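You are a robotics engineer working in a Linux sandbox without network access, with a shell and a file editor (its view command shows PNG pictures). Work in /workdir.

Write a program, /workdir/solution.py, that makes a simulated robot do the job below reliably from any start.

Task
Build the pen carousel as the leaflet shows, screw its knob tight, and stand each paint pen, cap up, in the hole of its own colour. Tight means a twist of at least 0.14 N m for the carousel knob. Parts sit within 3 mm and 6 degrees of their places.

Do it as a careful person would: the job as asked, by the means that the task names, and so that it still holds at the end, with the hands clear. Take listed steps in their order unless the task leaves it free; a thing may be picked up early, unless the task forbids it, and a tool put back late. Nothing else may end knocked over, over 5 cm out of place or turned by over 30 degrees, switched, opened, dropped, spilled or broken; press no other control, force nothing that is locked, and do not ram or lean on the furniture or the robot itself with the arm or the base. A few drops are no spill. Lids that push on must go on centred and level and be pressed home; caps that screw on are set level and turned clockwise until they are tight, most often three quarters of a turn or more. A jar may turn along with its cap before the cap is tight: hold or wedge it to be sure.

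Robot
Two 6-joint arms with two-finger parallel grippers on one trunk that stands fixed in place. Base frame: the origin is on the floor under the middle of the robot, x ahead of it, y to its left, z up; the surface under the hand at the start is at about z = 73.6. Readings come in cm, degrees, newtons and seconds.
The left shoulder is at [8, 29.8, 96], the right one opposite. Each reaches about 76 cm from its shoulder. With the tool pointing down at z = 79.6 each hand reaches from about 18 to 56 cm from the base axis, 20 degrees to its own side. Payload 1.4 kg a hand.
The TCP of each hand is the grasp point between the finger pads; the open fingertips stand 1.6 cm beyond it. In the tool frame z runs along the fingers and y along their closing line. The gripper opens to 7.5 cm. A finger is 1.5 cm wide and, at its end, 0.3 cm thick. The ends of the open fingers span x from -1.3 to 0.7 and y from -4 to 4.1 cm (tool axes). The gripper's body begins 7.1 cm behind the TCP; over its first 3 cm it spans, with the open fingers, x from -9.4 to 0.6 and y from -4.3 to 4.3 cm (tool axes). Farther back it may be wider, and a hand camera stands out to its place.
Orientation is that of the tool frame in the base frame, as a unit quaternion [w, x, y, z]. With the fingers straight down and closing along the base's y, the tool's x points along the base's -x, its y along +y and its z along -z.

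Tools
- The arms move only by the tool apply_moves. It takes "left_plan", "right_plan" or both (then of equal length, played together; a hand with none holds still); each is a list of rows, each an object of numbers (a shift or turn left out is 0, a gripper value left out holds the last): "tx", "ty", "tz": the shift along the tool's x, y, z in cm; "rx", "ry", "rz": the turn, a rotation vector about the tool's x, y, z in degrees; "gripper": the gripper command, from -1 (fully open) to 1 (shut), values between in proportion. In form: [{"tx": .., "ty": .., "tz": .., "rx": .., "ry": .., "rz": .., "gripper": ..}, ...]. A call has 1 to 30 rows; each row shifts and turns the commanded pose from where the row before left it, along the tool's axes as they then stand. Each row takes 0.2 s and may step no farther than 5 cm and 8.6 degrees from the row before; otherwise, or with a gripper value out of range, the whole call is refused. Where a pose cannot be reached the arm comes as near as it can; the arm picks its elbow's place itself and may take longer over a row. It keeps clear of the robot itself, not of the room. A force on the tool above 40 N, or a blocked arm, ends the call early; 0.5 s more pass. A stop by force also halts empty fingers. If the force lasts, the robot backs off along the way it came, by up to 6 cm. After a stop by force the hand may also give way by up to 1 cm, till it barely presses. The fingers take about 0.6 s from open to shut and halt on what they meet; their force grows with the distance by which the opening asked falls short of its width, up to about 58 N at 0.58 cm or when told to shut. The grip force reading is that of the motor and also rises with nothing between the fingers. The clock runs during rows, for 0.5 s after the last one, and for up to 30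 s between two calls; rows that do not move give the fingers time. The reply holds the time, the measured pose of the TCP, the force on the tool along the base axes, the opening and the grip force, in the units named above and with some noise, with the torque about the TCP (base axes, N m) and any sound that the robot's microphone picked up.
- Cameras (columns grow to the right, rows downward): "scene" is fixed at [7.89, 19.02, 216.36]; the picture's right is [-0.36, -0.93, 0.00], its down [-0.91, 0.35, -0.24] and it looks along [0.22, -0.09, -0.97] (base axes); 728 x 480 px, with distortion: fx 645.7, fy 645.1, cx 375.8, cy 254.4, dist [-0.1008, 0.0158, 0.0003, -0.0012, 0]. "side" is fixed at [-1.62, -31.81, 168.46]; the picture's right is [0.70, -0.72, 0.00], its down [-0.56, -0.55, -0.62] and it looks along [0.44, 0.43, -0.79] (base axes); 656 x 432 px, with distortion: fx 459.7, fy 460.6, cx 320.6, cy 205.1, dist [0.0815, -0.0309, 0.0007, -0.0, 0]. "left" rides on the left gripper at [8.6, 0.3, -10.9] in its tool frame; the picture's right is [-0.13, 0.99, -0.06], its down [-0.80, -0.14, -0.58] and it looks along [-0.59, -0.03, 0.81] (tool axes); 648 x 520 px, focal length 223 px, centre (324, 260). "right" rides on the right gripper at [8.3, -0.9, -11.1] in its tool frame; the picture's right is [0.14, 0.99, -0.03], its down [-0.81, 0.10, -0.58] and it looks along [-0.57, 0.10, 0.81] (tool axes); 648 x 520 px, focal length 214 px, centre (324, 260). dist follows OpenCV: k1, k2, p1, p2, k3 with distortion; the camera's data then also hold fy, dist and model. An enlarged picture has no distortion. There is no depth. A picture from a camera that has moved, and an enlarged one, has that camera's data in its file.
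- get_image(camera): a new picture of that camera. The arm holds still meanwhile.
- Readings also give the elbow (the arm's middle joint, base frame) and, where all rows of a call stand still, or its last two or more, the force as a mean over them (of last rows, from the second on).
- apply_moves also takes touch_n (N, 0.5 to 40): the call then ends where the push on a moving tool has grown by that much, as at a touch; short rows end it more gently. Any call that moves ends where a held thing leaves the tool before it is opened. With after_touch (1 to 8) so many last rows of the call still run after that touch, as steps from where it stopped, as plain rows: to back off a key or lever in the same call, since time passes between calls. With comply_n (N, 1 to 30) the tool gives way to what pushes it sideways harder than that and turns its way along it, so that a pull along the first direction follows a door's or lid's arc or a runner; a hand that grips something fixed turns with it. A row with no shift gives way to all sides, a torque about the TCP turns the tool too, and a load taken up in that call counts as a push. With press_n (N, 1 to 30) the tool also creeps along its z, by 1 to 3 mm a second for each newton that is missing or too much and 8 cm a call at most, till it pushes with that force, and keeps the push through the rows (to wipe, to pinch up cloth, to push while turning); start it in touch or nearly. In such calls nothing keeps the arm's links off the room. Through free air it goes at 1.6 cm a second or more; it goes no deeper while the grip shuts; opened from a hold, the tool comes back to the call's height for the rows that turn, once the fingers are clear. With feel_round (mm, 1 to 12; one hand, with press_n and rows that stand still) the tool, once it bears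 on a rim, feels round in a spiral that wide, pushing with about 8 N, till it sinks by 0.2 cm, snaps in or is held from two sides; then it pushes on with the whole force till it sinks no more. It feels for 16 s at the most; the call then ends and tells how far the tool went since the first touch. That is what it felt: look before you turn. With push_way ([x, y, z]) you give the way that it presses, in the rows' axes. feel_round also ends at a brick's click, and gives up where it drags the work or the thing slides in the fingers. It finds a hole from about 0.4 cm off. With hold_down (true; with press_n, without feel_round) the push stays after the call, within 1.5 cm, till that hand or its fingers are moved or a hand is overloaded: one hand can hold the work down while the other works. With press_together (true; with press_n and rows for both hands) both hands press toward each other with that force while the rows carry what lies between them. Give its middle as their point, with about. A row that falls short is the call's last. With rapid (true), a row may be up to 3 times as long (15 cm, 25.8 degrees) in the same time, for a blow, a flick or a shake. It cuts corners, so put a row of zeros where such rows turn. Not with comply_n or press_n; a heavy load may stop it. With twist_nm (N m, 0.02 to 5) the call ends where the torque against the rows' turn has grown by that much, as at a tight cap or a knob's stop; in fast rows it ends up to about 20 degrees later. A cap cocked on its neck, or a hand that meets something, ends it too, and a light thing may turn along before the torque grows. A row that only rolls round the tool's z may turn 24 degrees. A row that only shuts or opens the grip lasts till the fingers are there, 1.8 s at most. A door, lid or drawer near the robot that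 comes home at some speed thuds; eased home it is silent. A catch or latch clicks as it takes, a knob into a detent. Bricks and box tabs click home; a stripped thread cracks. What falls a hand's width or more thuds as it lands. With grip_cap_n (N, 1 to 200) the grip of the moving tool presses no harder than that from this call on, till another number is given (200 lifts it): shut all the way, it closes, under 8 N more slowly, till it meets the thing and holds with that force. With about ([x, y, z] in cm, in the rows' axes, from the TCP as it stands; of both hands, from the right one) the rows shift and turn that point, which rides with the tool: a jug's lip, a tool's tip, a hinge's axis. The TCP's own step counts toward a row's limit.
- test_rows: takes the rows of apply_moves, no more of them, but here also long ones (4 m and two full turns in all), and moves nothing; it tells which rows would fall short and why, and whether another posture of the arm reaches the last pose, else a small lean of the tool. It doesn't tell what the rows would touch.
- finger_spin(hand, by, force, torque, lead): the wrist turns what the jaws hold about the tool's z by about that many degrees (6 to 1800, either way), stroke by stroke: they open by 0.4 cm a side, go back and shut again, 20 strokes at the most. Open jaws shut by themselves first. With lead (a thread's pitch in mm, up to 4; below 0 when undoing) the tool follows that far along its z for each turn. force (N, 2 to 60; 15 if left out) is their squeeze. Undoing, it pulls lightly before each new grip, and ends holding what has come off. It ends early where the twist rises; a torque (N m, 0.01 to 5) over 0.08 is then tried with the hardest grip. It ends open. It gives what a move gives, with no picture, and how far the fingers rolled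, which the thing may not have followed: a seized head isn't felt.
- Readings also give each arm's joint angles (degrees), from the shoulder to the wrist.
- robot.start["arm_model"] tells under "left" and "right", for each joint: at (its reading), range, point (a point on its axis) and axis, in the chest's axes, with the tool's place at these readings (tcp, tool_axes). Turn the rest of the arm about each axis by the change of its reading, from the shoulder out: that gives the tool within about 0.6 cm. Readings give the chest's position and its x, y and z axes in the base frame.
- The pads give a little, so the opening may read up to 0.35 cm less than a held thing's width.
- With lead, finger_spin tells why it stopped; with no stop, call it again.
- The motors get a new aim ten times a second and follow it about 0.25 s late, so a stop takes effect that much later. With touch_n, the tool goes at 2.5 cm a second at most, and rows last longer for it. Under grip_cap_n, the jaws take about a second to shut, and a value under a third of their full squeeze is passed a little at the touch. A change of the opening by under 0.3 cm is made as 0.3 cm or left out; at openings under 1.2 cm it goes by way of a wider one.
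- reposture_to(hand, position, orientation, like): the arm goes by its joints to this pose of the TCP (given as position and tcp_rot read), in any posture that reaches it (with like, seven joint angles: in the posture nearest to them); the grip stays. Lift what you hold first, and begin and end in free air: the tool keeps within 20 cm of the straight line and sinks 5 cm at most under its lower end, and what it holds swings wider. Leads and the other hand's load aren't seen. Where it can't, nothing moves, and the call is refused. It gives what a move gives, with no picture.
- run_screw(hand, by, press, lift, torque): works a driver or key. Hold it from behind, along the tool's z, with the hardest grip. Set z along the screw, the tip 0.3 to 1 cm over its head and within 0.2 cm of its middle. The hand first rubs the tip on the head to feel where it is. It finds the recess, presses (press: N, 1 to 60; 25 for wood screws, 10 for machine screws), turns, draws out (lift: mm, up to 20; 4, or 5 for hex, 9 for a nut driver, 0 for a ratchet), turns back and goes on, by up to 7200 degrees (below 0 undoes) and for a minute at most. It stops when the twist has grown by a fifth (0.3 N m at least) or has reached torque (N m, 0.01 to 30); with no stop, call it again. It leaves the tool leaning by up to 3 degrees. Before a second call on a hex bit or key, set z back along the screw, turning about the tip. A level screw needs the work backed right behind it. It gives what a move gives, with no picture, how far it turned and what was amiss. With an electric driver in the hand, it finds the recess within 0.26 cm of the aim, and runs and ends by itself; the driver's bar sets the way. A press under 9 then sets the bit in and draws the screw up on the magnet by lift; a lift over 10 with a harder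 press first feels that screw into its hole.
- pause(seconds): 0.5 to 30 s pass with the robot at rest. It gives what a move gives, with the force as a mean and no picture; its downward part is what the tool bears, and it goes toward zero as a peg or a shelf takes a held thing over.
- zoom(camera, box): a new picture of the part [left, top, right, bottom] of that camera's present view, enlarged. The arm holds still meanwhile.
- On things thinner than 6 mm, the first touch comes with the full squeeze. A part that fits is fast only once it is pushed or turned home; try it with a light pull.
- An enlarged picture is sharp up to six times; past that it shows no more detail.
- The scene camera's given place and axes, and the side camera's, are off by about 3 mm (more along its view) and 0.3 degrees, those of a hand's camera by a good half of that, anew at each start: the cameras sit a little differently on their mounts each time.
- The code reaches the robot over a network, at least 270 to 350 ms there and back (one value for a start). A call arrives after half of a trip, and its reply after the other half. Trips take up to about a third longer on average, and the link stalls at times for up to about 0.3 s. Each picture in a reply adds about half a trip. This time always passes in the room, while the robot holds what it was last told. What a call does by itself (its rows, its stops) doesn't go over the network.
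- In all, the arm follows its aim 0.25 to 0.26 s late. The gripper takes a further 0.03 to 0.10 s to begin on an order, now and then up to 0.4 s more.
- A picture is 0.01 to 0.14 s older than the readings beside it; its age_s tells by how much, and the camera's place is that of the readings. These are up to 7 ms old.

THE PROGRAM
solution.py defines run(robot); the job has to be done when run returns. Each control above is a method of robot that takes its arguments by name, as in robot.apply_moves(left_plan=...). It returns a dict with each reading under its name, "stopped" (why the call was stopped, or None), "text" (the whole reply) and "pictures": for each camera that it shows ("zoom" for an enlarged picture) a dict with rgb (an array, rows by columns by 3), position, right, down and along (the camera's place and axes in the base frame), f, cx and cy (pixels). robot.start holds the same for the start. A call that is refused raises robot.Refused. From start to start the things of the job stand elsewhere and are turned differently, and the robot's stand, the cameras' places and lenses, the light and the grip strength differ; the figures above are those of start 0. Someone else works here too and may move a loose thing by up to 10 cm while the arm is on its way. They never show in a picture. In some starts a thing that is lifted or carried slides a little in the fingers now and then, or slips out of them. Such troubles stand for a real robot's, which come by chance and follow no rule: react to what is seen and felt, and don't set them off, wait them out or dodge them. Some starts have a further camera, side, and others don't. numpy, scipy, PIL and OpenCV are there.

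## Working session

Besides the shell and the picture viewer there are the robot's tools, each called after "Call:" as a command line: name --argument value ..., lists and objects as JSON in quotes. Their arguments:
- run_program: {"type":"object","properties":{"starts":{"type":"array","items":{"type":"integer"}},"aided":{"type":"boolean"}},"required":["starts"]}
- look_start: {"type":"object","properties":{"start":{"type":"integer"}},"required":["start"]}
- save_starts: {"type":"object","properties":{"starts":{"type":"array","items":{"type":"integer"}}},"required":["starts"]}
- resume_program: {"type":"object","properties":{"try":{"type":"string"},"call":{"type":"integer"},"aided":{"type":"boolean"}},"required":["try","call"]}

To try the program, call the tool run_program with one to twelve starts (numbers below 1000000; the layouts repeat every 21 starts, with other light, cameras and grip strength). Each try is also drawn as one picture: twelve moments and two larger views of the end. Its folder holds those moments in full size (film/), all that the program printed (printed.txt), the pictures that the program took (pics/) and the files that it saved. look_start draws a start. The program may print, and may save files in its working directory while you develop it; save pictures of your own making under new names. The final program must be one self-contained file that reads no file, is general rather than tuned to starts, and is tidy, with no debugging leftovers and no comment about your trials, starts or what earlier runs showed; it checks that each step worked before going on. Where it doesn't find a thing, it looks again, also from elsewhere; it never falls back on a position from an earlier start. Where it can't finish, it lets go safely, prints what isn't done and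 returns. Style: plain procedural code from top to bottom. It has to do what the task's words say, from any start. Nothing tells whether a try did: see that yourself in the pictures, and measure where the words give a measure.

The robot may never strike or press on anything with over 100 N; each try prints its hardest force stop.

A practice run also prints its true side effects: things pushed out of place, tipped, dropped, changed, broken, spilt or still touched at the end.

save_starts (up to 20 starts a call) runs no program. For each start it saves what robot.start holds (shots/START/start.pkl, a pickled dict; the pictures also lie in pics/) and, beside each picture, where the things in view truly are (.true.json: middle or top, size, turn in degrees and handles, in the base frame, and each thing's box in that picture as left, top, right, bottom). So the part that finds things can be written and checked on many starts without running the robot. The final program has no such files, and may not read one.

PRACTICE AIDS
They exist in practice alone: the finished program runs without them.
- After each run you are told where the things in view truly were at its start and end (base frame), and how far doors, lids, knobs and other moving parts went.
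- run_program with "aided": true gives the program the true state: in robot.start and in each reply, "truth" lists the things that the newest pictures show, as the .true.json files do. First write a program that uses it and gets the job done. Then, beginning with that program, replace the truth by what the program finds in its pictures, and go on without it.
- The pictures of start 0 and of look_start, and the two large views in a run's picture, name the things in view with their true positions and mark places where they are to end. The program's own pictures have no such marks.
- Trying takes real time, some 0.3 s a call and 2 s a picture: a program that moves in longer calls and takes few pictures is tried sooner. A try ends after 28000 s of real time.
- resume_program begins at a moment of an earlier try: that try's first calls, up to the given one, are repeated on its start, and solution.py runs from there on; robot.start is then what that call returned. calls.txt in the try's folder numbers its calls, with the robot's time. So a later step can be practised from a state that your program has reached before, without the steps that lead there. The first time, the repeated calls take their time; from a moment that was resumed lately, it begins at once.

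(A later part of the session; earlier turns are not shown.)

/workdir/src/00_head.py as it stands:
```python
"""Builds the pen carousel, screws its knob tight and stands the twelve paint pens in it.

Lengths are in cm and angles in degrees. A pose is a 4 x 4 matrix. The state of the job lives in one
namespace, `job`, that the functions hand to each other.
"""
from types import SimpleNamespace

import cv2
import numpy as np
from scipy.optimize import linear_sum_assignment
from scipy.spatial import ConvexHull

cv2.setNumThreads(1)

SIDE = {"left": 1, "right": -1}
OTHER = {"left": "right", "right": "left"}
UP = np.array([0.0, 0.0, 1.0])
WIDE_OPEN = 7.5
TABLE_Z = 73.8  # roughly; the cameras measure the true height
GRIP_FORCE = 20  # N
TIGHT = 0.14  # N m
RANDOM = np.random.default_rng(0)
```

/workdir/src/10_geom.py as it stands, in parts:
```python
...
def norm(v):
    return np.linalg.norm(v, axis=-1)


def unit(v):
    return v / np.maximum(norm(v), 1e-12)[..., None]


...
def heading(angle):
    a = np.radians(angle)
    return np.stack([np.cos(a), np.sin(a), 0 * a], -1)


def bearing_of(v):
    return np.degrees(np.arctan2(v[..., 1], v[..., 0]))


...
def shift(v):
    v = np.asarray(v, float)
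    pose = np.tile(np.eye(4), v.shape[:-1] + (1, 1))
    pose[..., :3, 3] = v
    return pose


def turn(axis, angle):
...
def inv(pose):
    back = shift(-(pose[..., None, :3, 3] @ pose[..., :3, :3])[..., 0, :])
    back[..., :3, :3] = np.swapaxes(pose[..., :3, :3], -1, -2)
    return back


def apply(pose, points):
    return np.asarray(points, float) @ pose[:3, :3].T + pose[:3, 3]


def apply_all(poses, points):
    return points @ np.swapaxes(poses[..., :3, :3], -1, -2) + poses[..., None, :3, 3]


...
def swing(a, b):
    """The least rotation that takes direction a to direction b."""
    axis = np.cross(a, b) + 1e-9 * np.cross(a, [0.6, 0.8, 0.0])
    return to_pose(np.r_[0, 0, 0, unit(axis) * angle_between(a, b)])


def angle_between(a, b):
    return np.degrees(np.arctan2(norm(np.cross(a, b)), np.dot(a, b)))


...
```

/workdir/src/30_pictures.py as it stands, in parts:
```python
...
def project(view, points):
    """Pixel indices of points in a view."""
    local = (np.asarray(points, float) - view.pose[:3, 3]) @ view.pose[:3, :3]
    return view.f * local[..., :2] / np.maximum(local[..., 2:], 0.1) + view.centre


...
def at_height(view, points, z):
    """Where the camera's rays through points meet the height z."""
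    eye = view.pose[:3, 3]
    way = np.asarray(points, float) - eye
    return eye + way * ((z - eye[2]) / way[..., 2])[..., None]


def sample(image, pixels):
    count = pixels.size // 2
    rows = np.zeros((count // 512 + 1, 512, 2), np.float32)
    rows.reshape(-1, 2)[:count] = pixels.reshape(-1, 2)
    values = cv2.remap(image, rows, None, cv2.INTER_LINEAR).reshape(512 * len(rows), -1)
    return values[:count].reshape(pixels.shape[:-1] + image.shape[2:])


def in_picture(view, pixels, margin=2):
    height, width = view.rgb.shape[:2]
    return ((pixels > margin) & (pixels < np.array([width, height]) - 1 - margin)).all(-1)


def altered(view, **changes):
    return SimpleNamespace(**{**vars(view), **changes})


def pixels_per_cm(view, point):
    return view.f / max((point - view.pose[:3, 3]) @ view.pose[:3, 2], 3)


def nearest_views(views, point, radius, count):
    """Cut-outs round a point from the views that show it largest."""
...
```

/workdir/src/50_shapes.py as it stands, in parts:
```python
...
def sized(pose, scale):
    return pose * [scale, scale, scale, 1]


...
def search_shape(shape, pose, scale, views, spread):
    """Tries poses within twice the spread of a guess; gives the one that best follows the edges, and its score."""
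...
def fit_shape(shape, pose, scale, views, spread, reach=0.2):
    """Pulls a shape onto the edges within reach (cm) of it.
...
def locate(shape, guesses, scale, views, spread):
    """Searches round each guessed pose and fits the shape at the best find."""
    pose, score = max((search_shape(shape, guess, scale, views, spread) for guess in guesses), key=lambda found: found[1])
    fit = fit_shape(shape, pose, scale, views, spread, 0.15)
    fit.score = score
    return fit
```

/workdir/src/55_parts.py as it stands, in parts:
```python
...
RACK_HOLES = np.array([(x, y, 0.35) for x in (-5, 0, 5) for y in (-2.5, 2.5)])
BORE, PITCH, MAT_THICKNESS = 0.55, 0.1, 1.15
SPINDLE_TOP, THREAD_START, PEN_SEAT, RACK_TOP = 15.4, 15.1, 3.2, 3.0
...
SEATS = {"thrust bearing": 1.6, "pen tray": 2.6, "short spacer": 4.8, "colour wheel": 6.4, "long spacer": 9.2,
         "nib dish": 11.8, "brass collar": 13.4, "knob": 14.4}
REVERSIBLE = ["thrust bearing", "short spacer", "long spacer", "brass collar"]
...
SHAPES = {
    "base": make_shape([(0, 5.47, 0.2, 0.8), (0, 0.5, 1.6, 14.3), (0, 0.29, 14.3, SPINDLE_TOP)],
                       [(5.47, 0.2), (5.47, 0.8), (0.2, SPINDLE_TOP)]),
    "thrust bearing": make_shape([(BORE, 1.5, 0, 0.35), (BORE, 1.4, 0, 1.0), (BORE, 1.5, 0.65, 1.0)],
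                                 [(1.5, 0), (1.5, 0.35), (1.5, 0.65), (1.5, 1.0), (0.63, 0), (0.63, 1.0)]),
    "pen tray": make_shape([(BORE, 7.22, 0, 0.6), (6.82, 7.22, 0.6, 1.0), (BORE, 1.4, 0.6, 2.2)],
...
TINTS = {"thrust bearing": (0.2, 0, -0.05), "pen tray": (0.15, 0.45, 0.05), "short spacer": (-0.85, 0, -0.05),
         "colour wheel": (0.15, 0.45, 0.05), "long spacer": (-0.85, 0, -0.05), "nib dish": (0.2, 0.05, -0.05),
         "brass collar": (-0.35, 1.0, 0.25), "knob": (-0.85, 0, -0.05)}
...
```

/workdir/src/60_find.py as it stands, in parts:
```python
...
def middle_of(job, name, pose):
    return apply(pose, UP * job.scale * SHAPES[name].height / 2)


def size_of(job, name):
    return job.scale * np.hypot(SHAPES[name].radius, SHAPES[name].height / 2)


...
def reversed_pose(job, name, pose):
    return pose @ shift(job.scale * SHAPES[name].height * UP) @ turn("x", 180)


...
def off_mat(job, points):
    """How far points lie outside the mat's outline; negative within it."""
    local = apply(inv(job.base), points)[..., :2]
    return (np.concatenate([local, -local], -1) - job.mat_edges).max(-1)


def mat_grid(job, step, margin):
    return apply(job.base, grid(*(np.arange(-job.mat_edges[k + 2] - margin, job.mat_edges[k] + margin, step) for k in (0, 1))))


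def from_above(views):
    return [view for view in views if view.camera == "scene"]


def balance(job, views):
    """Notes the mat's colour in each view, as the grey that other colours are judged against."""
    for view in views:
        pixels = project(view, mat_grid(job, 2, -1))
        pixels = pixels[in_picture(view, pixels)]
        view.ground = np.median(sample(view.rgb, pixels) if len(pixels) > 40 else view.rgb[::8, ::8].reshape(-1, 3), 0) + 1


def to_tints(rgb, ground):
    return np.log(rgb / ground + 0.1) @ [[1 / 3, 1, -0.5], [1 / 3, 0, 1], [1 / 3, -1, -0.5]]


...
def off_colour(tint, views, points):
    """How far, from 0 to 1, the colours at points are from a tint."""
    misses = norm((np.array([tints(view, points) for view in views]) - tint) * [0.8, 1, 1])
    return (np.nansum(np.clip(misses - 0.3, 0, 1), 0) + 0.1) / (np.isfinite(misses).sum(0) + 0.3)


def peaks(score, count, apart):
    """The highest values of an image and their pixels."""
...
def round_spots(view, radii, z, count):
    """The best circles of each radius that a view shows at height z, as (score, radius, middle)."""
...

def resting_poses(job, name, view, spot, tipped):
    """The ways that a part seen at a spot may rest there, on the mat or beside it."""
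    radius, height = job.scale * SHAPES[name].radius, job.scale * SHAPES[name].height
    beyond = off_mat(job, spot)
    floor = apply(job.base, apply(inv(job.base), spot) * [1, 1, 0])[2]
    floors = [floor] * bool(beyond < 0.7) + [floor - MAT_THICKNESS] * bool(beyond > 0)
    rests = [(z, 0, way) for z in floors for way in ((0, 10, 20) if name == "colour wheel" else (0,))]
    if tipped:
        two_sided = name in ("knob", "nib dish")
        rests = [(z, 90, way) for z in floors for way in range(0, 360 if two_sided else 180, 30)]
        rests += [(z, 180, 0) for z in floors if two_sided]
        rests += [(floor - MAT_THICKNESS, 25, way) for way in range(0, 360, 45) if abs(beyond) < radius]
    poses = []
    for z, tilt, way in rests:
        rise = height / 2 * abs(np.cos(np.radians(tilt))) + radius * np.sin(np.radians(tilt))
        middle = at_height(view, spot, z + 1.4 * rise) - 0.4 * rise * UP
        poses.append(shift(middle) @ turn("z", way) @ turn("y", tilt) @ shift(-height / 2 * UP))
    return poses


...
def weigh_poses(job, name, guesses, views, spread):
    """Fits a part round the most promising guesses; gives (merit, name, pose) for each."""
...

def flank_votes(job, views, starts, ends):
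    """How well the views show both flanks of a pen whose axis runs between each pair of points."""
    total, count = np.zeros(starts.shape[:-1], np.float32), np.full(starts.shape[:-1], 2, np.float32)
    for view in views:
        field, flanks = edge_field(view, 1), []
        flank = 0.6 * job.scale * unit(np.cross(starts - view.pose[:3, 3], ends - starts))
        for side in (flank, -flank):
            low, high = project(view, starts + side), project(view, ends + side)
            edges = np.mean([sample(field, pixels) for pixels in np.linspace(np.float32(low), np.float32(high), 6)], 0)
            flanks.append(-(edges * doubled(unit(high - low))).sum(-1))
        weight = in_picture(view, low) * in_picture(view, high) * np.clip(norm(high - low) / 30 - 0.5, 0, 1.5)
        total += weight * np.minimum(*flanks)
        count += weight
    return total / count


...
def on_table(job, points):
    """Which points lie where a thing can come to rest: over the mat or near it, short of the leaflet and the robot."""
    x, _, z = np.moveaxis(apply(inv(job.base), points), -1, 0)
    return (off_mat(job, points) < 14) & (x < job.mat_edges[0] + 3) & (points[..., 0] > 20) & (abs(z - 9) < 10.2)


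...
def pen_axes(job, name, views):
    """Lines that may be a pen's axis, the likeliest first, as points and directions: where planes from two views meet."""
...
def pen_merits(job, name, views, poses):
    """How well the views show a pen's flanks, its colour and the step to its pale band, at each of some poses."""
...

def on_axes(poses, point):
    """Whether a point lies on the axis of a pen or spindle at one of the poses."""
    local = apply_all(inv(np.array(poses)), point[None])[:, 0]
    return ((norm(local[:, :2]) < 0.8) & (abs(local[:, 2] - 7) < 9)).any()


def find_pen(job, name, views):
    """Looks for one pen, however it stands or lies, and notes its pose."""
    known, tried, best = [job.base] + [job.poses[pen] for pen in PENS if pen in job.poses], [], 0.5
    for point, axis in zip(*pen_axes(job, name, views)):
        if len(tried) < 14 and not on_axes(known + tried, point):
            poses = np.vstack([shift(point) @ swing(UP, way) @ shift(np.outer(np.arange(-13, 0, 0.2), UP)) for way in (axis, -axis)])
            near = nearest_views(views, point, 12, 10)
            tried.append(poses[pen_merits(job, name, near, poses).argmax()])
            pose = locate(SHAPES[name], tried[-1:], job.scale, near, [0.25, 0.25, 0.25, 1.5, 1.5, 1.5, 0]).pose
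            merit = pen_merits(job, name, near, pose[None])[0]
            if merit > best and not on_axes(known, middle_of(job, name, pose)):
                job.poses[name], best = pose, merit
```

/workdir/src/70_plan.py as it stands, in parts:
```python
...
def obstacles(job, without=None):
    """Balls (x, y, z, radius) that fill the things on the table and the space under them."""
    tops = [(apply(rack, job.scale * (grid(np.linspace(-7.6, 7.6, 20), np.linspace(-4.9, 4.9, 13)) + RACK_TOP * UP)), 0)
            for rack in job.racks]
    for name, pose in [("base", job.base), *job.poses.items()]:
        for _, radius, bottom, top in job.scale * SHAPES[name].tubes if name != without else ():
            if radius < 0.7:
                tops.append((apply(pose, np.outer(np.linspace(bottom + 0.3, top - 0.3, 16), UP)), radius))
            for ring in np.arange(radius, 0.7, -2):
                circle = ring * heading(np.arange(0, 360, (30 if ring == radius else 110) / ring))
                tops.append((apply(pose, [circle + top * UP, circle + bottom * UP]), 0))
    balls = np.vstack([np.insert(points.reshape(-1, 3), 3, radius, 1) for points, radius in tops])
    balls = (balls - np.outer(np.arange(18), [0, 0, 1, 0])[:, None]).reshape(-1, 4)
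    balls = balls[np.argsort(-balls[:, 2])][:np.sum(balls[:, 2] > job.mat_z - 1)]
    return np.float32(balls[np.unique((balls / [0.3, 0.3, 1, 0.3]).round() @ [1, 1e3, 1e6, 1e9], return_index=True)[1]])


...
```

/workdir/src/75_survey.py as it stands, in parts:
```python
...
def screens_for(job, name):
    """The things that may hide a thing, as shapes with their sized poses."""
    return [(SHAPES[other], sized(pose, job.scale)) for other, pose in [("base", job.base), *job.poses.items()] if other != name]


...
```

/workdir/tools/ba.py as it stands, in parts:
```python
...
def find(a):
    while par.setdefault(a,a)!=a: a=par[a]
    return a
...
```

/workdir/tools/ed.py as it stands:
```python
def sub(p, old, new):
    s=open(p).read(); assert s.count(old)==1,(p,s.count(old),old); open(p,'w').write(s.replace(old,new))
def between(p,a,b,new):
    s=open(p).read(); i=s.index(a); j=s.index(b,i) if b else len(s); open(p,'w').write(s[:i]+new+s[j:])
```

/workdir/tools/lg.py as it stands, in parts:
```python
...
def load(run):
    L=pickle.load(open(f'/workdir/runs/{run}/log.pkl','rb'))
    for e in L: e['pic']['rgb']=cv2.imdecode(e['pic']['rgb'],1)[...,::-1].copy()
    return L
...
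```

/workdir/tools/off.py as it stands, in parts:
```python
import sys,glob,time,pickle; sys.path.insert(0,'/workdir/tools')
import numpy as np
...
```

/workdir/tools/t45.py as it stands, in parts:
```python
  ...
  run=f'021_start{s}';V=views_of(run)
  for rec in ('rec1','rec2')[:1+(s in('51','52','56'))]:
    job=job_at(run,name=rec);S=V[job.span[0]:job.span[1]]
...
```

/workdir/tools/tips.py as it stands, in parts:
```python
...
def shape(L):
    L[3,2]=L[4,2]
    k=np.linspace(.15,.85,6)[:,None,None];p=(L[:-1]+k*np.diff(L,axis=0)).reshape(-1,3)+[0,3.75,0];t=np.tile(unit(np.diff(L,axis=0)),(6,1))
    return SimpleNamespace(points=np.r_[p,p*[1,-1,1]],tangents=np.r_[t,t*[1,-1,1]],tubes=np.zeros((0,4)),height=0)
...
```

```bash
cd /workdir && cat > /tmp/e.py <<'EOF'
import sys; sys.path.insert(0,'/workdir/tools')
from ed import *
p='src/60_find.py'
sub('src/00_head.py','from scipy.optimize','from scipy.ndimage import gaussian_filter\nfrom scipy.optimize')
between(p,'def on_axes',None,'''def find_pen(job, name, views):
    """Looks for one pen, however it stands or lies, and notes its pose."""
    (points, axes), known, best = pen_axes(job, name, views), things(job), 0.5
    untried = ~within(job, known, points)
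    for _ in range(14):
        if untried.any():
            point, axis = points[untried][0], axes[untried][0]
            poses = np.vstack([shift(point) @ swing(UP, way) @ shift(np.outer(np.arange(-13, 0, 0.2), UP)) for way in (axis, -axis)])
            near = nearest_views(views, point, 12, 10) or views
            guess = poses[pen_merits(job, name, near, poses).argmax()]
            untried &= ~within(job, [(name, guess)], points)
            pose = locate(SHAPES[name], [guess], job.scale, near, [0.25, 0.25, 0.25, 1.5, 1.5, 1.5, 0]).pose
            merit = pen_merits(job, name, near, pose[None])[0]
            if merit > best and not within(job, known, middle_of(job, name, pose)):
                job.poses[name], best = pose, merit


def likeness(name, view):
    """How much each pixel of a view has a part's colour rather than the mat's, from 0 to 1."""
    found, tint = to_tints(view.rgb, view.ground), np.array(TINTS[name])
    along = found @ unit(tint)
    beside = norm(found - along[..., None] * unit(tint))
    return np.float32(np.clip(1.5 * along / max(norm(tint), 0.3) - 0.4, 0, 1) * np.exp(-(beside / 0.35) ** 2))


def colour_blobs(job, name, views):
    """Points in space that many views show in a part's colour, and that no known thing accounts for."""
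    points = np.float32(mat_grid(job, 0.6, 10) + np.arange(-0.6, 15, 0.6)[:, None, None, None] * UP)
    total, count = 0, 3
    for view in views:
        pixels = project(view, points)
        total, count = total + sample(likeness(name, view), pixels), count + in_picture(view, pixels)
    blur = size_of(job, name) / 0.6
    blobs = (gaussian_filter((total / count) ** 2, blur / 3) - gaussian_filter((total / count) ** 2, blur)) * on_table(job, points)
    blobs[blobs > 0.01] *= ~within(job, things(job), points[blobs > 0.01])
    return [points[blobs[:, y, x].argmax(), y, x] for _, (x, y) in peaks(blobs.max(0), 10, 1.3 * blur)]


def silhouette_scores(job, name, views, poses):
    """How well a part's colour ends at its outline in the views, at each of some poses."""
    ways, scores = heading(np.arange(0, 360, 20))[:, :2], 0
    points = apply_all(sized(poses, job.scale), SHAPES[name].points[::len(SHAPES[name].points) // 70])
    for view in views:
        pixels, reach = project(view, points), 0.25 * pixels_per_cm(view, poses[0, :3, 3])
        rim = np.take_along_axis(pixels, (pixels @ ways.T).argmax(1)[..., None], 1)
        rim, image = np.array([rim, (rim + np.roll(rim, 1, 1)) / 2]), cv2.GaussianBlur(likeness(name, view), (0, 0), reach / 2)
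        scores += (sample(image, rim - reach * ways) - sample(image, rim + reach * ways)).mean((0, 2)) / len(views)
    return scores


def find_part(job, name, views):
    """Looks for one small part, wherever and however it rests, and notes its pose."""
    finds = []
    for k, blob in enumerate(colour_blobs(job, name, views)):
        near, best, span = nearest_views(views, blob, size_of(job, name), 12), np.zeros((1, 6)), np.array([1, 1, 1.5, 1, 1, 1])
        for count in (2000, 600, 400, 300) if near else ():
            tries = RANDOM.choice(best, count) + span * RANDOM.normal(0, 0.5, (count, 6))
            tries[:, 3:] = unit(tries[:, 3:])
            poses = (shift(blob + tries[:, :3]) @ turn("z", bearing_of(tries[:, 3:])) @ turn("y", np.degrees(np.arccos(tries[:, 5])))
                     @ shift(-middle_of(job, name, np.eye(4))))
            scores = silhouette_scores(job, name, near, poses)
            best, span, pose = tries[np.argsort(-scores)[:count // 40]], span / 2, poses[scores.argmax()]
        for merit, _, pose in weigh_poses(job, name, [pose, reversed_pose(job, name, pose)], near, [0.15, 0.15, 0.2, 4, 4, 4, 0]) if near else ():
            sil = silhouette_scores(job, name, near, pose[None])[0]
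            if not within(job, things(job), middle_of(job, name, pose)):
                finds.append((merit + sil, name, pose, k, merit, sil, scores.max()))
    finds.sort(key=lambda find: -find[0])
    job.finds = [(f[3], np.array(f[4:]), round(angle_between(f[2][:3, 2], UP))) for f in finds[:3]]
    merit, _, pose = max(finds, key=lambda find: find[0], default=(0, name, None))[:3]
    if merit > 0.3:
        job.poses[name] = reversed_pose(job, name, pose) if name in REVERSIBLE and pose[2, 2] < 0 else pose
''')
sub(p,'def mat_grid','''def things(job, without=None):
    """The names and poses of all things whose places are known."""
    return [(name, pose) for name, pose in [("base", job.base), *job.poses.items()] if name != without]


def within(job, some_things, points):
    """Which points lie in one of the things or just beside it."""
    found = np.zeros(points.shape[:-1], bool)
    for name, pose in some_things:
        local = apply(inv(pose), points) / job.scale
        for _, radius, bottom, top in SHAPES[name].tubes + [0, 0.3, -0.3, 0.3]:
            found |= (norm(local[..., :2]) < radius) & (local[..., 2] > bottom) & (local[..., 2] < top)
    return found


def mat_grid''')
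EOF
python3 /tmp/e.py; cd tools; sed -i "s/for rec in ('rec1','rec2')\[:1+(s in('51','52','56'))\]/for rec in ('rec1',)/" t45.py; export OPENBLAS_NUM_THREADS=1; (timeout 570 python3 t45.py 51 52 56 > /tmp/o1 2>&1 & timeout 570 python3 t45.py 55 58 59 61 > /tmp/o2 2>&1; wait); cat /tmp/o1 /tmp/o2 | sed 's/array//g'
```

```text
51 thrust bearing true (([-12.4,   5.8,   0.6]), 0) found (([-0. , -0.4, -0. ]), 1) [(3, ([0.54, 0.37, 0.5 ]), 179), (3, ([0.52, 0.37, 0.5 ]), 1), (2, ([0.25, 0.33, 0.35]), 124)] 6.4
51 short spacer true (([-11.9,  -5.7,   0.9]), 0) found (([-0.1, -0.4,  0.1]), 2) [(0, ([0.59, 0.49, 0.49]), 178), (0, ([0.59, 0.49, 0.49]), 2), (5, ([0.56, 0.49, 0.5 ]), 178)] 5.8
51 long spacer true (([-10.2, -23.5,   1.4]), 0) found (([-0.1, -0.4,  0.2]), 1) [(0, ([0.57, 0.54, 0.54]), 179), (0, ([0.56, 0.53, 0.54]), 1), (2, ([0.56, 0.53, 0.45]), 1)] 6.4
51 nib dish true (([-14.9,  -1.8,   0.9]), 0) found (([-0.1, -0.4,  1.1]), 175) [(6, ([0.63, 0.53, 0.54]), 175), (6, ([0.56, 0.53, 0.54]), 6), (9, ([0.17, 0.18, 0.22]), 72)] 6.6
51 brass collar true (([-10. ,  10.1,   0.6]), 0) found (([-0.1, -0.5, -0. ]), 3) [(4, ([0.45, 0.26, 0.28]), 3), (4, ([0.39, 0.25, 0.28]), 157), (7, ([0.37, 0.26, 0.27]), 156)] 6.0
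51 knob true None found (([-10.2, -24.4,   0.9]), 81) [(0, ([0.17, 0.36, 0.39]), 81), (0, ([0.17, 0.35, 0.39]), 97), (3, ([0.21, 0.3 , 0.3 ]), 116)] 7.1
52 thrust bearing true (([-10.2,   5.5,   1.1]), 0) found (([ 0.1,  0.1, -0.6]), 6) [(5, ([0.63, 0.52, 0.58]), 174), (5, ([0.63, 0.51, 0.58]), 6), (8, ([0.59, 0.49, 0.6 ]), 175)] 6.8
52 short spacer true (([-2.8, -6. ,  1.3]), 0) found (([-6.2, 18. ,  0.3]), 8) [(0, ([0.59, 0.5 , 0.6 ]), 172), (0, ([0.59, 0.49, 0.6 ]), 8), (9, ([0.55, 0.49, 0.6 ]), 172)] 6.8
52 long spacer true (([-9.1, 11.9,  1.8]), 0) found (([ 0.1,  0. , -0.6]), 1) [(0, ([0.69, 0.58, 0.6 ]), 179), (0, ([0.69, 0.58, 0.6 ]), 1), (2, ([0.31, 0.4 , 0.41]), 100)] 7.1
52 nib dish true (([-5.6,  0.1,  2. ]), 163) found (([ 0.3,  0.1, -0.4]), 175) [(1, ([0.47, 0.74, 0.58]), 175), (0, ([0.54, 0.64, 0.68]), 164), (1, ([0.44, 0.67, 0.58]), 1)] 6.5
52 brass collar true (([-26.8,  -2.2, -69.3]), 90) found False [(4, ([0.16, 0.1 , 0.16]), 97), (4, ([0.16, 0.1 , 0.16]), 83), (9, ([0.09, 0.1 , 0.12]), 79)] 6.3
52 knob true None found (([ -9.4, -12.7,   1.1]), 19) [(4, ([0.53, 0.43, 0.46]), 19), (4, ([0.47, 0.45, 0.46]), 154), (2, ([0.37, 0.44, 0.45]), 138)] 7.3
56 thrust bearing true (([-10.5,   5.4,   0.4]), 0) found (([-4.6, 21.6,  0.5]), 66) [(0, ([0.32, 0.29, 0.33]), 114), (0, ([0.31, 0.29, 0.33]), 66), (7, ([0.29, 0.3 , 0.31]), 73)] 6.9
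56 short spacer true (([-12.6, -28.3,   0.7]), 0) found (([-0.8, -0.2,  0.2]), 1) [(0, ([0.64, 0.65, 0.66]), 1), (0, ([0.64, 0.66, 0.66]), 179), (4, ([0.64, 0.65, 0.66]), 179)] 6.8
56 long spacer true (([-2.8, 11. ,  0.9]), 90) found (([-0.7, -0.2,  0.1]), 90) [(2, ([0.6 , 0.5 , 0.52]), 90), (2, ([0.59, 0.5 , 0.52]), 90), (5, ([0.51, 0.48, 0.49]), 175)] 7.2
56 nib dish true (([-13.1,  26.3,   0.7]), 0) found (([-0.7, -0.2,  0. ]), 1) [(1, ([0.63, 0.35, 0.39]), 1), (1, ([0.53, 0.34, 0.39]), 167), (0, ([0.15, 0.22, 0.27]), 143)] 7.7
56 brass collar true (([-10.8,  -3.3,   0.4]), 0) found False [(9, ([0.05, 0.11, 0.16]), 132), (4, ([0.06, 0.09, 0.11]), 69), (9, ([0.05, 0.1 , 0.16]), 47)] 6.4
56 knob true None found (([ -6.6, -15.4,   1.6]), 46) [(1, ([0.52, 0.6 , 0.59]), 46), (5, ([0.51, 0.6 , 0.57]), 46), (8, ([0.49, 0.58, 0.58]), 46)] 7.4
55 long spacer true (([-3.6,  3.9,  8.4]), 180) found (([-0.1, -0.1,  0.4]), 1) [(1, ([0.63, 0.34, 0.37]), 179), (1, ([0.63, 0.34, 0.37]), 1), (0, ([0.25, 0.49, 0.49]), 110)] 6.4
55 nib dish true (([0.2, 0.2, 9.1]), 0) found (([ 13.5, -20.6,  -9.5]), 137) [(0, ([0.49, 0.26, 0.28]), 137), (1, ([0.48, 0.24, 0.31]), 138), (0, ([0.39, 0.28, 0.28]), 43)] 6.2
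55 brass collar true (([-1.4,  4.3,  7.6]), 180) found False [(0, ([0.  , 0.22, 0.26]), 88), (0, ([-0.01,  0.22,  0.26]), 92), (6, ([0.1 , 0.11, 0.13]), 84)] 5.7
55 knob true None found (([-1.4, -4. ,  9. ]), 91) [(0, ([0.39, 0.46, 0.46]), 91), (9, ([0.31, 0.42, 0.44]), 137), (9, ([0.3 , 0.4 , 0.44]), 43)] 6.1
58 long spacer true (([-2.7, -0.3,  9.8]), 0) found (([-0.3, -0.6,  0.1]), 0) [(0, ([0.58, 0.38, 0.42]), 180), (0, ([0.57, 0.38, 0.42]), 1), (9, ([0.53, 0.37, 0.39]), 0)] 6.5
58 nib dish true (([-2.3,  4.2,  9.3]), 0) found (([21.5, -8. , -8.6]), 118) [(0, ([0.14, 0.29, 0.29]), 118), (8, ([0.21, 0.19, 0.21]), 96), (8, ([0.22, 0.14, 0.21]), 91)] 7.6
58 brass collar true (([-11.4,   9.6,   0.4]), 0) found (([-0.2, -0.6,  0.1]), 2) [(6, ([0.53, 0.31, 0.34]), 2), (6, ([0.52, 0.31, 0.34]), 178), (5, ([0.01, 0.11, 0.13]), 132)] 6.4
58 knob true None found (([ 3.1, -9.6,  1.5]), 171) [(2, ([0.37, 0.43, 0.43]), 171), (2, ([0.34, 0.43, 0.43]), 22), (1, ([0.18, 0.44, 0.46]), 67)] 7.0
59 long spacer true (([-4. ,  7.7,  1.1]), 90) found (([ 0.4, -0. , -0.2]), 89) [(0, ([0.51, 0.5 , 0.5 ]), 89), (0, ([0.51, 0.5 , 0.5 ]), 91), (3, ([0.4 , 0.46, 0.34]), 87)] 6.9
59 nib dish true (([-11.4,  -6.3,   0.9]), 0) found (([ 0.6, -0.2, -0.2]), 16) [(4, ([0.58, 0.42, 0.41]), 16), (4, ([0.53, 0.36, 0.41]), 161), (1, ([0.45, 0.25, 0.31]), 136)] 7.5
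59 brass collar true (([-14.8,  -5.3,   0.6]), 0) found (([ -5.4, -10.3,  -1. ]), 89) [(9, ([0.26, 0.16, 0.17]), 89), (9, ([0.26, 0.16, 0.17]), 91), (1, ([0.24, 0.15, 0.17]), 85)] 6.1
59 knob true None found (([-3.5,  7.5,  0.7]), 75) [(0, ([0.27, 0.42, 0.45]), 75), (4, ([0.26, 0.39, 0.4 ]), 75), (0, ([0.22, 0.4 , 0.45]), 126)] 7.0
61 long spacer true (([-1.5,  3.1,  9.2]), 0) found (([ 0. ,  0.1, -0.2]), 1) [(1, ([0.61, 0.43, 0.51]), 179), (1, ([0.61, 0.42, 0.51]), 1), (7, ([0.57, 0.44, 0.44]), 179)] 7.0
61 nib dish true (([-8.9,  3.9,  0.9]), 180) found (([-0. ,  0. , -0.2]), 179) [(0, ([0.5 , 0.55, 0.62]), 179), (0, ([0.41, 0.55, 0.62]), 1), (6, ([0.37, 0.2 , 0.28]), 137)] 7.9
61 brass collar true (([ -4.6,  57.5, -74.2]), 90) found (([ -2.2, -59.8,  79.2]), 73) [(5, ([0.27, 0.15, 0.19]), 73), (5, ([0.26, 0.14, 0.19]), 107), (3, ([0.09, 0.16, 0.19]), 67)] 6.7
61 knob true None found (([ 0.9, -5.5,  8.8]), 41) [(0, ([0.42, 0.51, 0.53]), 41), (0, ([0.41, 0.51, 0.53]), 143), (2, ([0.4 , 0.52, 0.53]), 41)] 7.3
```

```bash
cd /workdir && cp src/60_find.py /tmp/60_find.sil && cat > /tmp/e.py <<'EOF'
import sys; sys.path.insert(0,'/workdir/tools')
from ed import *
p='src/60_find.py'
s=open(p).read()
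blk=s[s.index('def likeness'):s.index('def find_part(')]
open(p,'w').write(s[:s.index('def likeness')].rstrip()+'\n')
between(p,'def resting_poses','def flank_votes',blk+'''def floors_under(job, view, spot):
    """The heights of the flat surfaces that the ray from a camera through a spot meets."""
    mat, beyond = apply(job.base, apply(inv(job.base), spot) * [1, 1, 0])[2], off_mat(job, at_height(view, spot, job.mat_z + 1))
    decks = [(pose, SHAPES[name].tubes[0, 1], SHAPES[name].tubes[0, 3]) for name, pose in things(job) if SHAPES[name].radius > 5]
    floors = [mat] * bool(beyond < 0.7) + [mat - MAT_THICKNESS] * bool(beyond > 0)
    for pose, radius, height in decks + [(rack, 8, RACK_TOP) for rack in job.racks]:
        middle = apply(pose, job.scale * height * UP)
        if norm(at_height(view, spot, middle[2] + 1) - middle) < job.scale * radius:
            floors.append(middle[2])
    return floors


def resting_poses(job, name, view, spot, tipped):
    """The ways that a part seen at a spot may rest there."""
    radius, height, poses = job.scale * SHAPES[name].radius, job.scale * SHAPES[name].height, []
    attitudes = [(0, way) for way in ((0, 10, 20) if name == "colour wheel" else (0,))]
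    if tipped:
        attitudes += [(20, way) for way in range(0, 360, 60)] + [(90, way) for way in range(0, 180, 30)]
        attitudes += [(180 - tilt, way + 180) for tilt, way in attitudes if name not in REVERSIBLE]
    for z in floors_under(job, view, spot):
        for tilt, way in attitudes:
            rise = height / 2 * abs(np.cos(np.radians(tilt))) + radius * np.sin(np.radians(tilt))
            middle = at_height(view, spot, z + 1.2 * rise) - 0.2 * rise * UP
            poses.append(shift(middle) @ turn("z", way) @ turn("y", tilt) @ shift(-height / 2 * UP))
    return [pose for pose in poses if not within(job, things(job), middle_of(job, name, pose))]


def likely_spots(job, name, views):
    """Round spots of a part's size and colour that no known thing accounts for, each with the view that shows it."""
    radius, spots = job.scale * SHAPES[name].radius, []
    for view in views:
        for score, _, middle in round_spots(view, [radius], job.mat_z + 1.2, 12):
            rim = middle + (radius - 0.25) * heading(np.arange(0, 360, 10))
            if on_table(job, middle):
                spots.append((score - 0.6 * off_colour(TINTS[name], [view], rim).mean(), middle, view))
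    taken, chosen = [(apply(rack, hole), 2) for rack in job.racks for hole in job.scale * RACK_HOLES], []
    for score, middle, view in sorted(spots, key=lambda spot: -spot[0]):
        if score > 0.2 and len(chosen) < 5 and all(norm((middle - place)[:2]) > room for place, room in taken) and not within(job, things(job), middle - 0.4 * UP):
            chosen.append((middle, view))
            taken.append((middle, 1.2 * radius))
    return chosen


def weigh_poses(job, name, guesses, views, spread):
    """Fits a part round the most promising guesses; gives (merit, name, pose) for each."""
    shape, weighed = SHAPES[name], []
    skin = shape.points - 0.2 * unit(shape.points - shape.height / 2 * UP)
    searched = sorted((search_shape(shape, guess, job.scale, views, spread) for guess in guesses), key=lambda found: -found[1])
    for pose, score in searched[:3]:
        fit = fit_shape(shape, pose, job.scale, views, spread, 0.15)
        merit = (score + 2 * fit.found.mean()) / 3 - 0.6 * off_colour(TINTS[name], views, apply(sized(fit.pose, job.scale), skin)).mean()
        weighed.append((merit, name, fit.pose, silhouette_scores(job, name, views, fit.pose[None])[0]))
    return weighed


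def find_parts(job, names, views):
    """Looks for parts, first from above, tells them apart by shape and colour in all views, and notes their poses."""
    finds = []
    for spotters, tipped in ((from_above(views), False), (views, False), (views, True)):
        for name in names:
            large = size_of(job, name) > 5
            if name in job.poses or tipped and large:
                continue
            spread = [0.45, 0.45, 0.2, 5, 5, 8, 0] if tipped else [0.4, 0.4, 0.3, 3, 3, 3, 0] if large else [0.4, 0.4, 0.1, 0.3, 0.3, 0, 0]
            spots = likely_spots(job, name, spotters)
            if tipped:
                spots = spots[:3] + [(blob, from_above(views)[0]) for blob in colour_blobs(job, name, views)[:3]]
            for spot, view in spots:
                near = nearest_views(views, spot, size_of(job, name), 6)
                finds += weigh_poses(job, name, resting_poses(job, name, view, spot, tipped), near, spread) if near else []
        finds.sort(key=lambda find: -find[0])
        job.finds = [(np.array([f[0], f[3]]), round(angle_between(f[2][:3, 2], UP)), (f[2] - job.base)[:3, 3].round()) for f in finds[:3]]
        for merit, name, pose, _ in sorted(finds, key=lambda find: -find[0]):
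            if name not in job.poses and merit > (0.25 if tipped else 0.6) and not within(job, things(job), middle_of(job, name, pose)):
                job.poses[name] = pose


''')
EOF
python3 /tmp/e.py; cd tools; python3 - <<'EOF'
import pickle
r={**pickle.load(open('/tmp/partfinds51.pkl','rb')),**pickle.load(open('/tmp/partfinds55.pkl','rb'))}
r={k:v for k,v in r.items() if k not in (('51','knob'),('59','knob'))}
pickle.dump(r,open('/workdir/runs/partref.pkl','wb'))
EOF
export OPENBLAS_NUM_THREADS=1; (timeout 570 python3 t45.py 51 52 56 > /tmp/o1 2>&1 & timeout 570 python3 t45.py 55 58 59 61 > /tmp/o2 2>&1; wait); cat /tmp/o1 /tmp/o2 | sed 's/array//g' | awk '$NF>2'
```

```text
51 knob true None found False [(([0.04, 0.07]), 161, ([-0., 30.,  3.])), (([ 0.04, -0.01]), 170, ([-15.,  -2.,   2.])), (([0.04, 0.07]), 164, ([-0., 30.,  3.]))] 12.5
52 nib dish true (([-5.6,  0.1,  2. ]), 163) found (([ 0.3,  0.1, -0.4]), 179) [(([0.51, 0.68]), 179, ([-5.,  0.,  2.])), (([0.51, 0.67]), 177, ([-5.,  0.,  2.])), (([0.5 , 0.67]), 178, ([-5.,  0.,  2.]))] 18.3
52 brass collar true (([-26.8,  -2.2, -69.3]), 90) found False [(([ 0.14, -0.06]), 89, ([  6., -32.,   4.])), (([0.12, 0.01]), 18, ([  6., -33.,   3.])), (([0.1 , 0.05]), 91, ([  5., -29.,   1.]))] 10.2
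56 long spacer true (([-2.8, 11. ,  0.9]), 90) found (([-0.7, -0.2,  0.2]), 89) [(([0.58, 0.46]), 89, ([-3., 10.,  1.])), (([0.52, 0.46]), 90, ([-3., 10.,  1.])), (([0.17, 0.09]), 16, ([-3., 10., -0.]))] 9.0
56 brass collar true (([-10.8,  -3.3,   0.4]), 0) found (([-0.7, -0.2,  0.1]), 0) [(([0.6 , 0.34]), 0, ([-12.,  -3.,   0.])), (([0.6 , 0.34]), 1, ([-12.,  -3.,   0.])), (([0.58, 0.34]), 1, ([-12.,  -3.,   0.]))] 9.4
56 knob true None found (([ -6.6, -15.5,   1.5]), 14) [(([0.48, 0.61]), 14, ([ -6., -16.,   0.])), (([0.48, 0.61]), 16, ([ -6., -16.,   0.])), (([0.47, 0.6 ]), 14, ([ -6., -16.,   0.]))] 12.2
55 long spacer true (([-3.6,  3.9,  8.4]), 180) found (([-0.1, -0.1,  0.5]), 1) [(([0.75, 0.37]), 1, ([-4.,  4.,  8.])), (([0.7 , 0.37]), 1, ([-4.,  4.,  8.])), (([0.62, 0.42]), 11, ([-4.,  3.,  8.]))] 12.9
55 nib dish true (([0.2, 0.2, 9.1]), 0) found False [(([0.24, 0.13]), 82, ([18., 16.,  2.])), (([0.19, 0.2 ]), 98, ([ 14., -20.,   2.])), (([0.18, 0.11]), 101, ([20., 16.,  2.]))] 17.0
55 brass collar true (([-1.4,  4.3,  7.6]), 180) found (([-0. , -0.2,  0.2]), 14) [(([0.33, 0.23]), 14, ([-1.,  4.,  7.])), (([0.31, 0.24]), 11, ([-1.,  4.,  7.])), (([0.31, 0.18]), 16, ([-2.,  3.,  4.]))] 12.4
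55 knob true None found (([-1.4, -4.3,  9. ]), 166) [(([0.32, 0.38]), 166, ([-1., -4., 10.])), (([0.31, 0.39]), 167, ([-1., -4., 10.])), (([0.3 , 0.41]), 15, ([-1., -4.,  8.]))] 24.0
58 long spacer true (([-2.7, -0.3,  9.8]), 0) found (([-0.3, -0.5,  0.1]), 1) [(([0.65, 0.41]), 1, ([-3., -1.,  9.])), (([0.61, 0.41]), 1, ([-3., -1.,  9.])), (([0.49, 0.32]), 7, ([-3., -1.,  8.]))] 9.6
58 nib dish true (([-2.3,  4.2,  9.3]), 0) found (([-0.1, -0.5, -0.1]), 0) [(([0.83, 0.45]), 0, ([-2.,  4.,  8.])), (([0.65, 0.14]), 1, ([-2.,  4.,  9.])), (([0.41, 0.2 ]), 1, ([-1.,  5.,  3.]))] 4.6
58 knob true None found (([ 3.1, -9.6,  1.2]), 1) [(([0.46, 0.46]), 1, ([  3., -10.,   0.])), (([0.46, 0.46]), 0, ([  3., -10.,   0.])), (([0.45, 0.47]), 2, ([  3., -10.,   0.]))] 14.2
59 long spacer true (([-4. ,  7.7,  1.1]), 90) found (([ 0.4,  0. , -0.2]), 88) [(([0.55, 0.53]), 88, ([-3.,  7.,  1.])), (([0.49, 0.5 ]), 94, ([-3.,  7.,  1.])), (([0.35, 0.35]), 14, ([-4.,  8.,  0.]))] 10.7
59 knob true None found (([1.9, 4.9, 9. ]), 23) [(([0.31, 0.05]), 23, ([2., 5., 8.])), (([0.29, 0.4 ]), 1, ([ 1., -8., -0.])), (([0.27, 0.05]), 15, ([2., 5., 7.]))] 14.4
61 long spacer true (([-1.5,  3.1,  9.2]), 0) found (([ 0. ,  0.1, -0.2]), 1) [(([0.67, 0.47]), 1, ([-1.,  3.,  8.])), (([0.63, 0.47]), 1, ([-1.,  3.,  8.])), (([0.53, 0.41]), 5, ([-2.,  3.,  8.]))] 13.7
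61 nib dish true (([-8.9,  3.9,  0.9]), 180) found (([-0. ,  0.1, -0.1]), 177) [(([0.52, 0.59]), 177, ([-9.,  4.,  2.])), (([0.51, 0.57]), 177, ([-9.,  4.,  2.])), (([0.5 , 0.58]), 177, ([-9.,  4.,  2.]))] 19.9
61 brass collar true (([ -4.6,  57.5, -74.2]), 90) found (([  3.5, -52.4,  78.6]), 23) [(([0.41, 0.12]), 23, ([-1.,  5.,  4.])), (([0.38, 0.08]), 24, ([-1.,  6.,  4.])), (([0.37, 0.08]), 16, ([-1.,  5.,  4.]))] 10.1
61 knob true None found (([ 0.9, -5.5,  8.7]), 2) [(([0.53, 0.53]), 2, ([ 1., -6.,  8.])), (([0.53, 0.52]), 2, ([ 1., -6.,  8.])), (([0.52, 0.52]), 1, ([ 1., -6.,  8.]))] 23.1
```

```bash
cd /workdir && cat > /tmp/e.py <<'EOF'
import sys; sys.path.insert(0,'/workdir/tools')
from ed import *
p='src/60_find.py'
between(p,'def floors_under','def resting_poses','''def floors_under(job, name, view, spot):
    """The heights of the flat surfaces, a part's seat among them, that the ray from a camera through a spot meets."""
    mat, beyond = apply(job.base, apply(inv(job.base), spot) * [1, 1, 0])[2], off_mat(job, at_height(view, spot, job.mat_z + 1))
    floors = [mat] * bool(beyond < 0.7) + [mat - MAT_THICKNESS] * bool(beyond > 0)
    decks = [(pose, *SHAPES[other].tubes[0, [1, 3]]) for other, pose in things(job) if SHAPES[other].radius > 5]
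    for pose, radius, height in decks + [(rack, 8, RACK_TOP) for rack in job.racks] + [(job.base, 1, SEATS[name])]:
        middle = apply(pose, job.scale * height * UP)
        if norm((at_height(view, spot, middle[2] + 1) - middle)[:2]) < job.scale * radius:
            floors.append(middle[2])
    return floors


''')
sub(p,'floors_under(job, view, spot):\n        for','floors_under(job, name, view, spot):\n        for')
sub(p,'if not within(job, things(job), middle_of(job, name, pose))]','if not within(job, job.poses.items(), middle_of(job, name, pose))]')
between(p,'    taken, chosen = [(apply(rack','def flank_votes','''    taken, chosen = [(apply(rack, hole), 2) for rack in job.racks for hole in job.scale * RACK_HOLES], []
    for score, middle, view in sorted(spots, key=lambda spot: -spot[0]):
        if score > 0.2 and len(chosen) < 5 and all(norm((middle - place)[:2]) > room for place, room in taken):
            chosen += [] if within(job, job.poses.items(), middle) else [(middle, view)]
            taken.append((middle, 1.2 * radius))
    return chosen


def weigh_poses(job, name, guesses, views, spread):
    """Fits a part round the most promising guesses, and rates each fit by its edges and colour and by its silhouette."""
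    shape, fits = SHAPES[name], []
    skin = shape.points - 0.2 * unit(shape.points - shape.height / 2 * UP)
    searched = sorted((search_shape(shape, guess, job.scale, views, spread) for guess in guesses), key=lambda found: -found[1])
    for pose, score in searched[:3]:
        fit = fit_shape(shape, pose, job.scale, views, spread, 0.15)
        paint = off_colour(TINTS[name], views, apply(sized(fit.pose, job.scale), skin)).mean()
        fits.append(altered(fit, name=name, merit=(score + 2 * fit.found.mean()) / 3 - 0.6 * paint,
                            silhouette=silhouette_scores(job, name, views, fit.pose[None])[0]))
    return fits


def find_parts(job, names, views):
    """Looks for parts, upright ones first, tells them apart by shape and colour in all views, and notes their poses."""
    fits, above = [], [view for view in views if view.camera == "scene"]
    for spotters, tipped in ((above, False), (views, False), (views, True))[:1 if above == views else 3]:
        for name in names:
            large = SHAPES[name].radius > 5
            if name in job.poses or tipped and large:
                continue
            spread = [0.45, 0.45, 0.2, 5, 5, 8, 0] if tipped else [0.4, 0.4, 0.3, 3, 3, 3, 0] if large else [0.4, 0.4, 0.1, 0.3, 0.3, 0, 0]
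            spots = likely_spots(job, name, spotters)[:3 if tipped else 5]
            if spotters is views:
                others = [apply(job.base, (job.scale * SEATS[name] + 1) * UP)] + (colour_blobs(job, name, views) if tipped else [])
                spots += [(spot, above[0]) for spot in others]
            for spot, view in spots:
                near = nearest_views(views, spot, size_of(job, name), 6)
                fits += weigh_poses(job, name, resting_poses(job, name, view, spot, tipped), near, spread) if near else []
        merits = [fit.merit + tipped * (fit.silhouette + 0.05 + 0.05 * (fit.pose[2, 2] > 0.995)) for fit in fits]
        job.finds = [(np.array([fits[i].merit, fits[i].silhouette]), fits[i].name[:5], round(angle_between(fits[i].pose[:3, 2], UP))) for i in np.argsort(merits)[::-1] if fits[i].name not in job.poses][:3] or getattr(job, 'finds', '')
        for merit, fit in sorted(zip(merits, fits), key=lambda pair: -pair[0]):
            if fit.name not in job.poses and merit > 0.6 and not within(job, job.poses.items(), middle_of(job, fit.name, fit.pose)):
                job.poses[fit.name] = fit.pose


''')
sub(p,'peaks(blobs.max(0), 10, 1.3 * blur)','peaks(blobs.max(0), 3, 1.3 * blur)')
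sub(p,'if above == views else 3','if len(above) == len(views) else 3')
between(p,'def from_above','def balance','')
sub('src/70_plan.py','''    for name, pose in [("base", job.base), *job.poses.items()]:
        for _, radius, bottom, top in job.scale * SHAPES[name].tubes if name != without else ():''','''    for name, pose in things(job, without):
        for _, radius, bottom, top in job.scale * SHAPES[name].tubes:''')
sub('src/75_survey.py','for other, pose in [("base", job.base), *job.poses.items()] if other != name]','for other, pose in things(job, name)]')
EOF
python3 /tmp/e.py; grep -n "from_above" src/*; cd tools;  sed -i "s/for rec in ('rec1',)/for rec in ('rec1','rec2')[:1+(s in('51','52','56'))]/" t45.py
export OPENBLAS_NUM_THREADS=1; (timeout 570 python3 t45.py 51 52 56 > /tmp/o1 2>&1 & timeout 570 python3 t45.py 55 58 59 61 > /tmp/o2 2>&1; wait); cat /tmp/o1 /tmp/o2 | sed 's/array//g' | awk '$NF>2' | cut -c1-175
```

```text
51 knob true None found False [(([0.06, 0.07]), 'knob', 158), (([0.04, 0.07]), 'knob', 155), (([0.01, 0.05]), 'knob', 0)] 14.6
51 pen tray true (([ 4.8, 14.6,  1.2]), 0) found (([-0.1, -0.5, -0.1]), 0) [(([0.5 , 0.29]), 'pen t', 0), (([0.49, 0.29]), 'pen t', 0), (([0.37, 0.29]), 'pen t', 1)] 3.3
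51 colour wheel true (([  6.7, -18.2,   1.5]), 0) found (([-0. , -0.5,  0.1]), 1) [(([0.45, 0.2 ]), 'colou', 1), (([0.45, 0.2 ]), 'colou', 1), (([0.42, 0.22]), 'colou', 1)] 15
52 nib dish true (([-5.6,  0.1,  2. ]), 163) found (([ 0.2,  0. , -0.6]), 164) [(([0.54, 0.78]), 'nib d', 164), (([0.54, 0.78]), 'nib d', 164), (([0.5 , 0.78]), 'nib d', 176)]
52 brass collar true (([-26.8,  -2.2, -69.3]), 90) found False [(([0.06, 0.09]), 'brass', 1), (([0.17, 0.01]), 'brass', 16), (([0.1 , 0.05]), 'brass', 92)] 10.9
52 colour wheel true (([4.1, 7.8, 2.5]), 5) found (([ 0.4,  0. , -0.5]), 5) [(([0.42, 0.27]), 'colou', 5), (([0.41, 0.27]), 'colou', 5), (([0.41, 0.27]), 'colou', 5)] 15.9
56 long spacer true (([-2.8, 11. ,  0.9]), 90) found (([-0.7, -0.2,  0.1]), 89) [(([0.58, 0.46]), 'long ', 89), (([0.52, 0.46]), 'long ', 90), (([0.16, 0.08]), 'long ', 33)] 1
56 brass collar true (([-10.8,  -3.3,   0.4]), 0) found (([-0.7, -0.2,  0.1]), 0) [(([0.6 , 0.34]), 'brass', 0), (([0.6 , 0.34]), 'brass', 1), (([0.58, 0.34]), 'brass', 0)] 9.
56 knob true None found (([ -6.6, -15.5,   1.6]), 16) [(([0.48, 0.61]), 'knob', 16), (([0.47, 0.61]), 'knob', 164), (([0.41, 0.61]), 'knob', 1)] 14.5
56 pen tray true (([5.4, 7.3, 1.8]), 7) found (([-0.7, -0.2,  0.1]), 7) [(([0.58, 0.28]), 'pen t', 7), (([0.56, 0.28]), 'pen t', 7), (([0.4 , 0.24]), 'pen t', 1)] 3.4
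56 colour wheel true (([  2.8, -15.3,   1.3]), 0) found (([-0.7, -0.2,  0.1]), 1) [(([0.47, 0.19]), 'colou', 1), (([0.44, 0.2 ]), 'colou', 1), (([0.44, 0.2 ]), 'colou', 1)] 16
55 long spacer true (([-3.6,  3.9,  8.4]), 180) found (([-0.1, -0.1,  0.5]), 1) [(([0.74, 0.37]), 'long ', 1), (([0.71, 0.36]), 'long ', 1), (([0.64, 0.41]), 'long ', 12)] 15.
55 nib dish true (([0.2, 0.2, 9.1]), 0) found (([-0. ,  0.2,  2.5]), 168) [(([0.54, 0.34]), 'nib d', 168), (([0.52, 0.34]), 'nib d', 167), (([0.42, 0.37]), 'nib d', 1)] 20.5
55 brass collar true (([-1.4,  4.3,  7.6]), 180) found (([ 2.5,  0. , -7.5]), 1) [(([0.44, 0.25]), 'brass', 1), (([0.41, 0.27]), 'brass', 1), (([0.42, 0.22]), 'brass', 1)] 14.
55 knob true None found (([-1.4, -4.2,  8.9]), 14) [(([0.32, 0.43]), 'knob', 14), (([0.32, 0.39]), 'knob', 167), (([0.28, 0.35]), 'knob', 173)] 27.6
58 long spacer true (([-2.7, -0.3,  9.8]), 0) found (([-0.3, -0.5,  0.1]), 1) [(([0.66, 0.41]), 'long ', 1), (([0.61, 0.41]), 'long ', 1), (([0.57, 0.32]), 'long ', 0)] 11.2
58 nib dish true (([-2.3,  4.2,  9.3]), 0) found (([-0.2, -0.6, -0. ]), 0) [(([0.81, 0.44]), 'nib d', 0), (([0.41, 0.21]), 'nib d', 1), (([0.38, 0.19]), 'nib d', 1)] 2.2
58 knob true None found (([ 3.1, -9.6,  1.2]), 2) [(([0.45, 0.47]), 'knob', 2), (([0.46, 0.46]), 'knob', 1), (([0.46, 0.46]), 'knob', 0)] 18.2
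59 long spacer true (([-4. ,  7.7,  1.1]), 90) found (([ 0.4,  0. , -0.2]), 89) [(([0.55, 0.53]), 'long ', 89), (([0.49, 0.5 ]), 'long ', 94), (([0.33, 0.31]), 'long ', 14)] 1
59 nib dish true (([-11.4,  -6.3,   0.9]), 0) found (([ 0.5, -0.1, -0.2]), 0) [(([0.8 , 0.54]), 'nib d', 0), (([0.11, 0.17]), 'nib d', 0), (([0.11, 0.15]), 'nib d', 0)] 2.2
59 knob true None found (([ 0.5, -8.3,  1. ]), 1) [(([0.29, 0.4 ]), 'knob', 1), (([0.12, 0.34]), 'knob', 25), (([0.12, 0.33]), 'knob', 27)] 19.2
61 nib dish true (([-8.9,  3.9,  0.9]), 180) found (([-0. ,  0.1, -0. ]), 178) [(([0.52, 0.59]), 'nib d', 178), (([0.52, 0.58]), 'nib d', 178), (([0.49, 0.59]), 'nib d', 177)]
61 brass collar true (([ -4.6,  57.5, -74.2]), 90) found (([  1.8, -52.4,  82.3]), 1) [(([0.48, 0.12]), 'brass', 1), (([0.32, 0.15]), 'brass', 18), (([0.26, 0.14]), 'brass', 0
61 knob true None found (([ 0.9, -5.5,  8.8]), 2) [(([0.53, 0.52]), 'knob', 2), (([0.53, 0.52]), 'knob', 2), (([0.53, 0.52]), 'knob', 0)] 29.3
```

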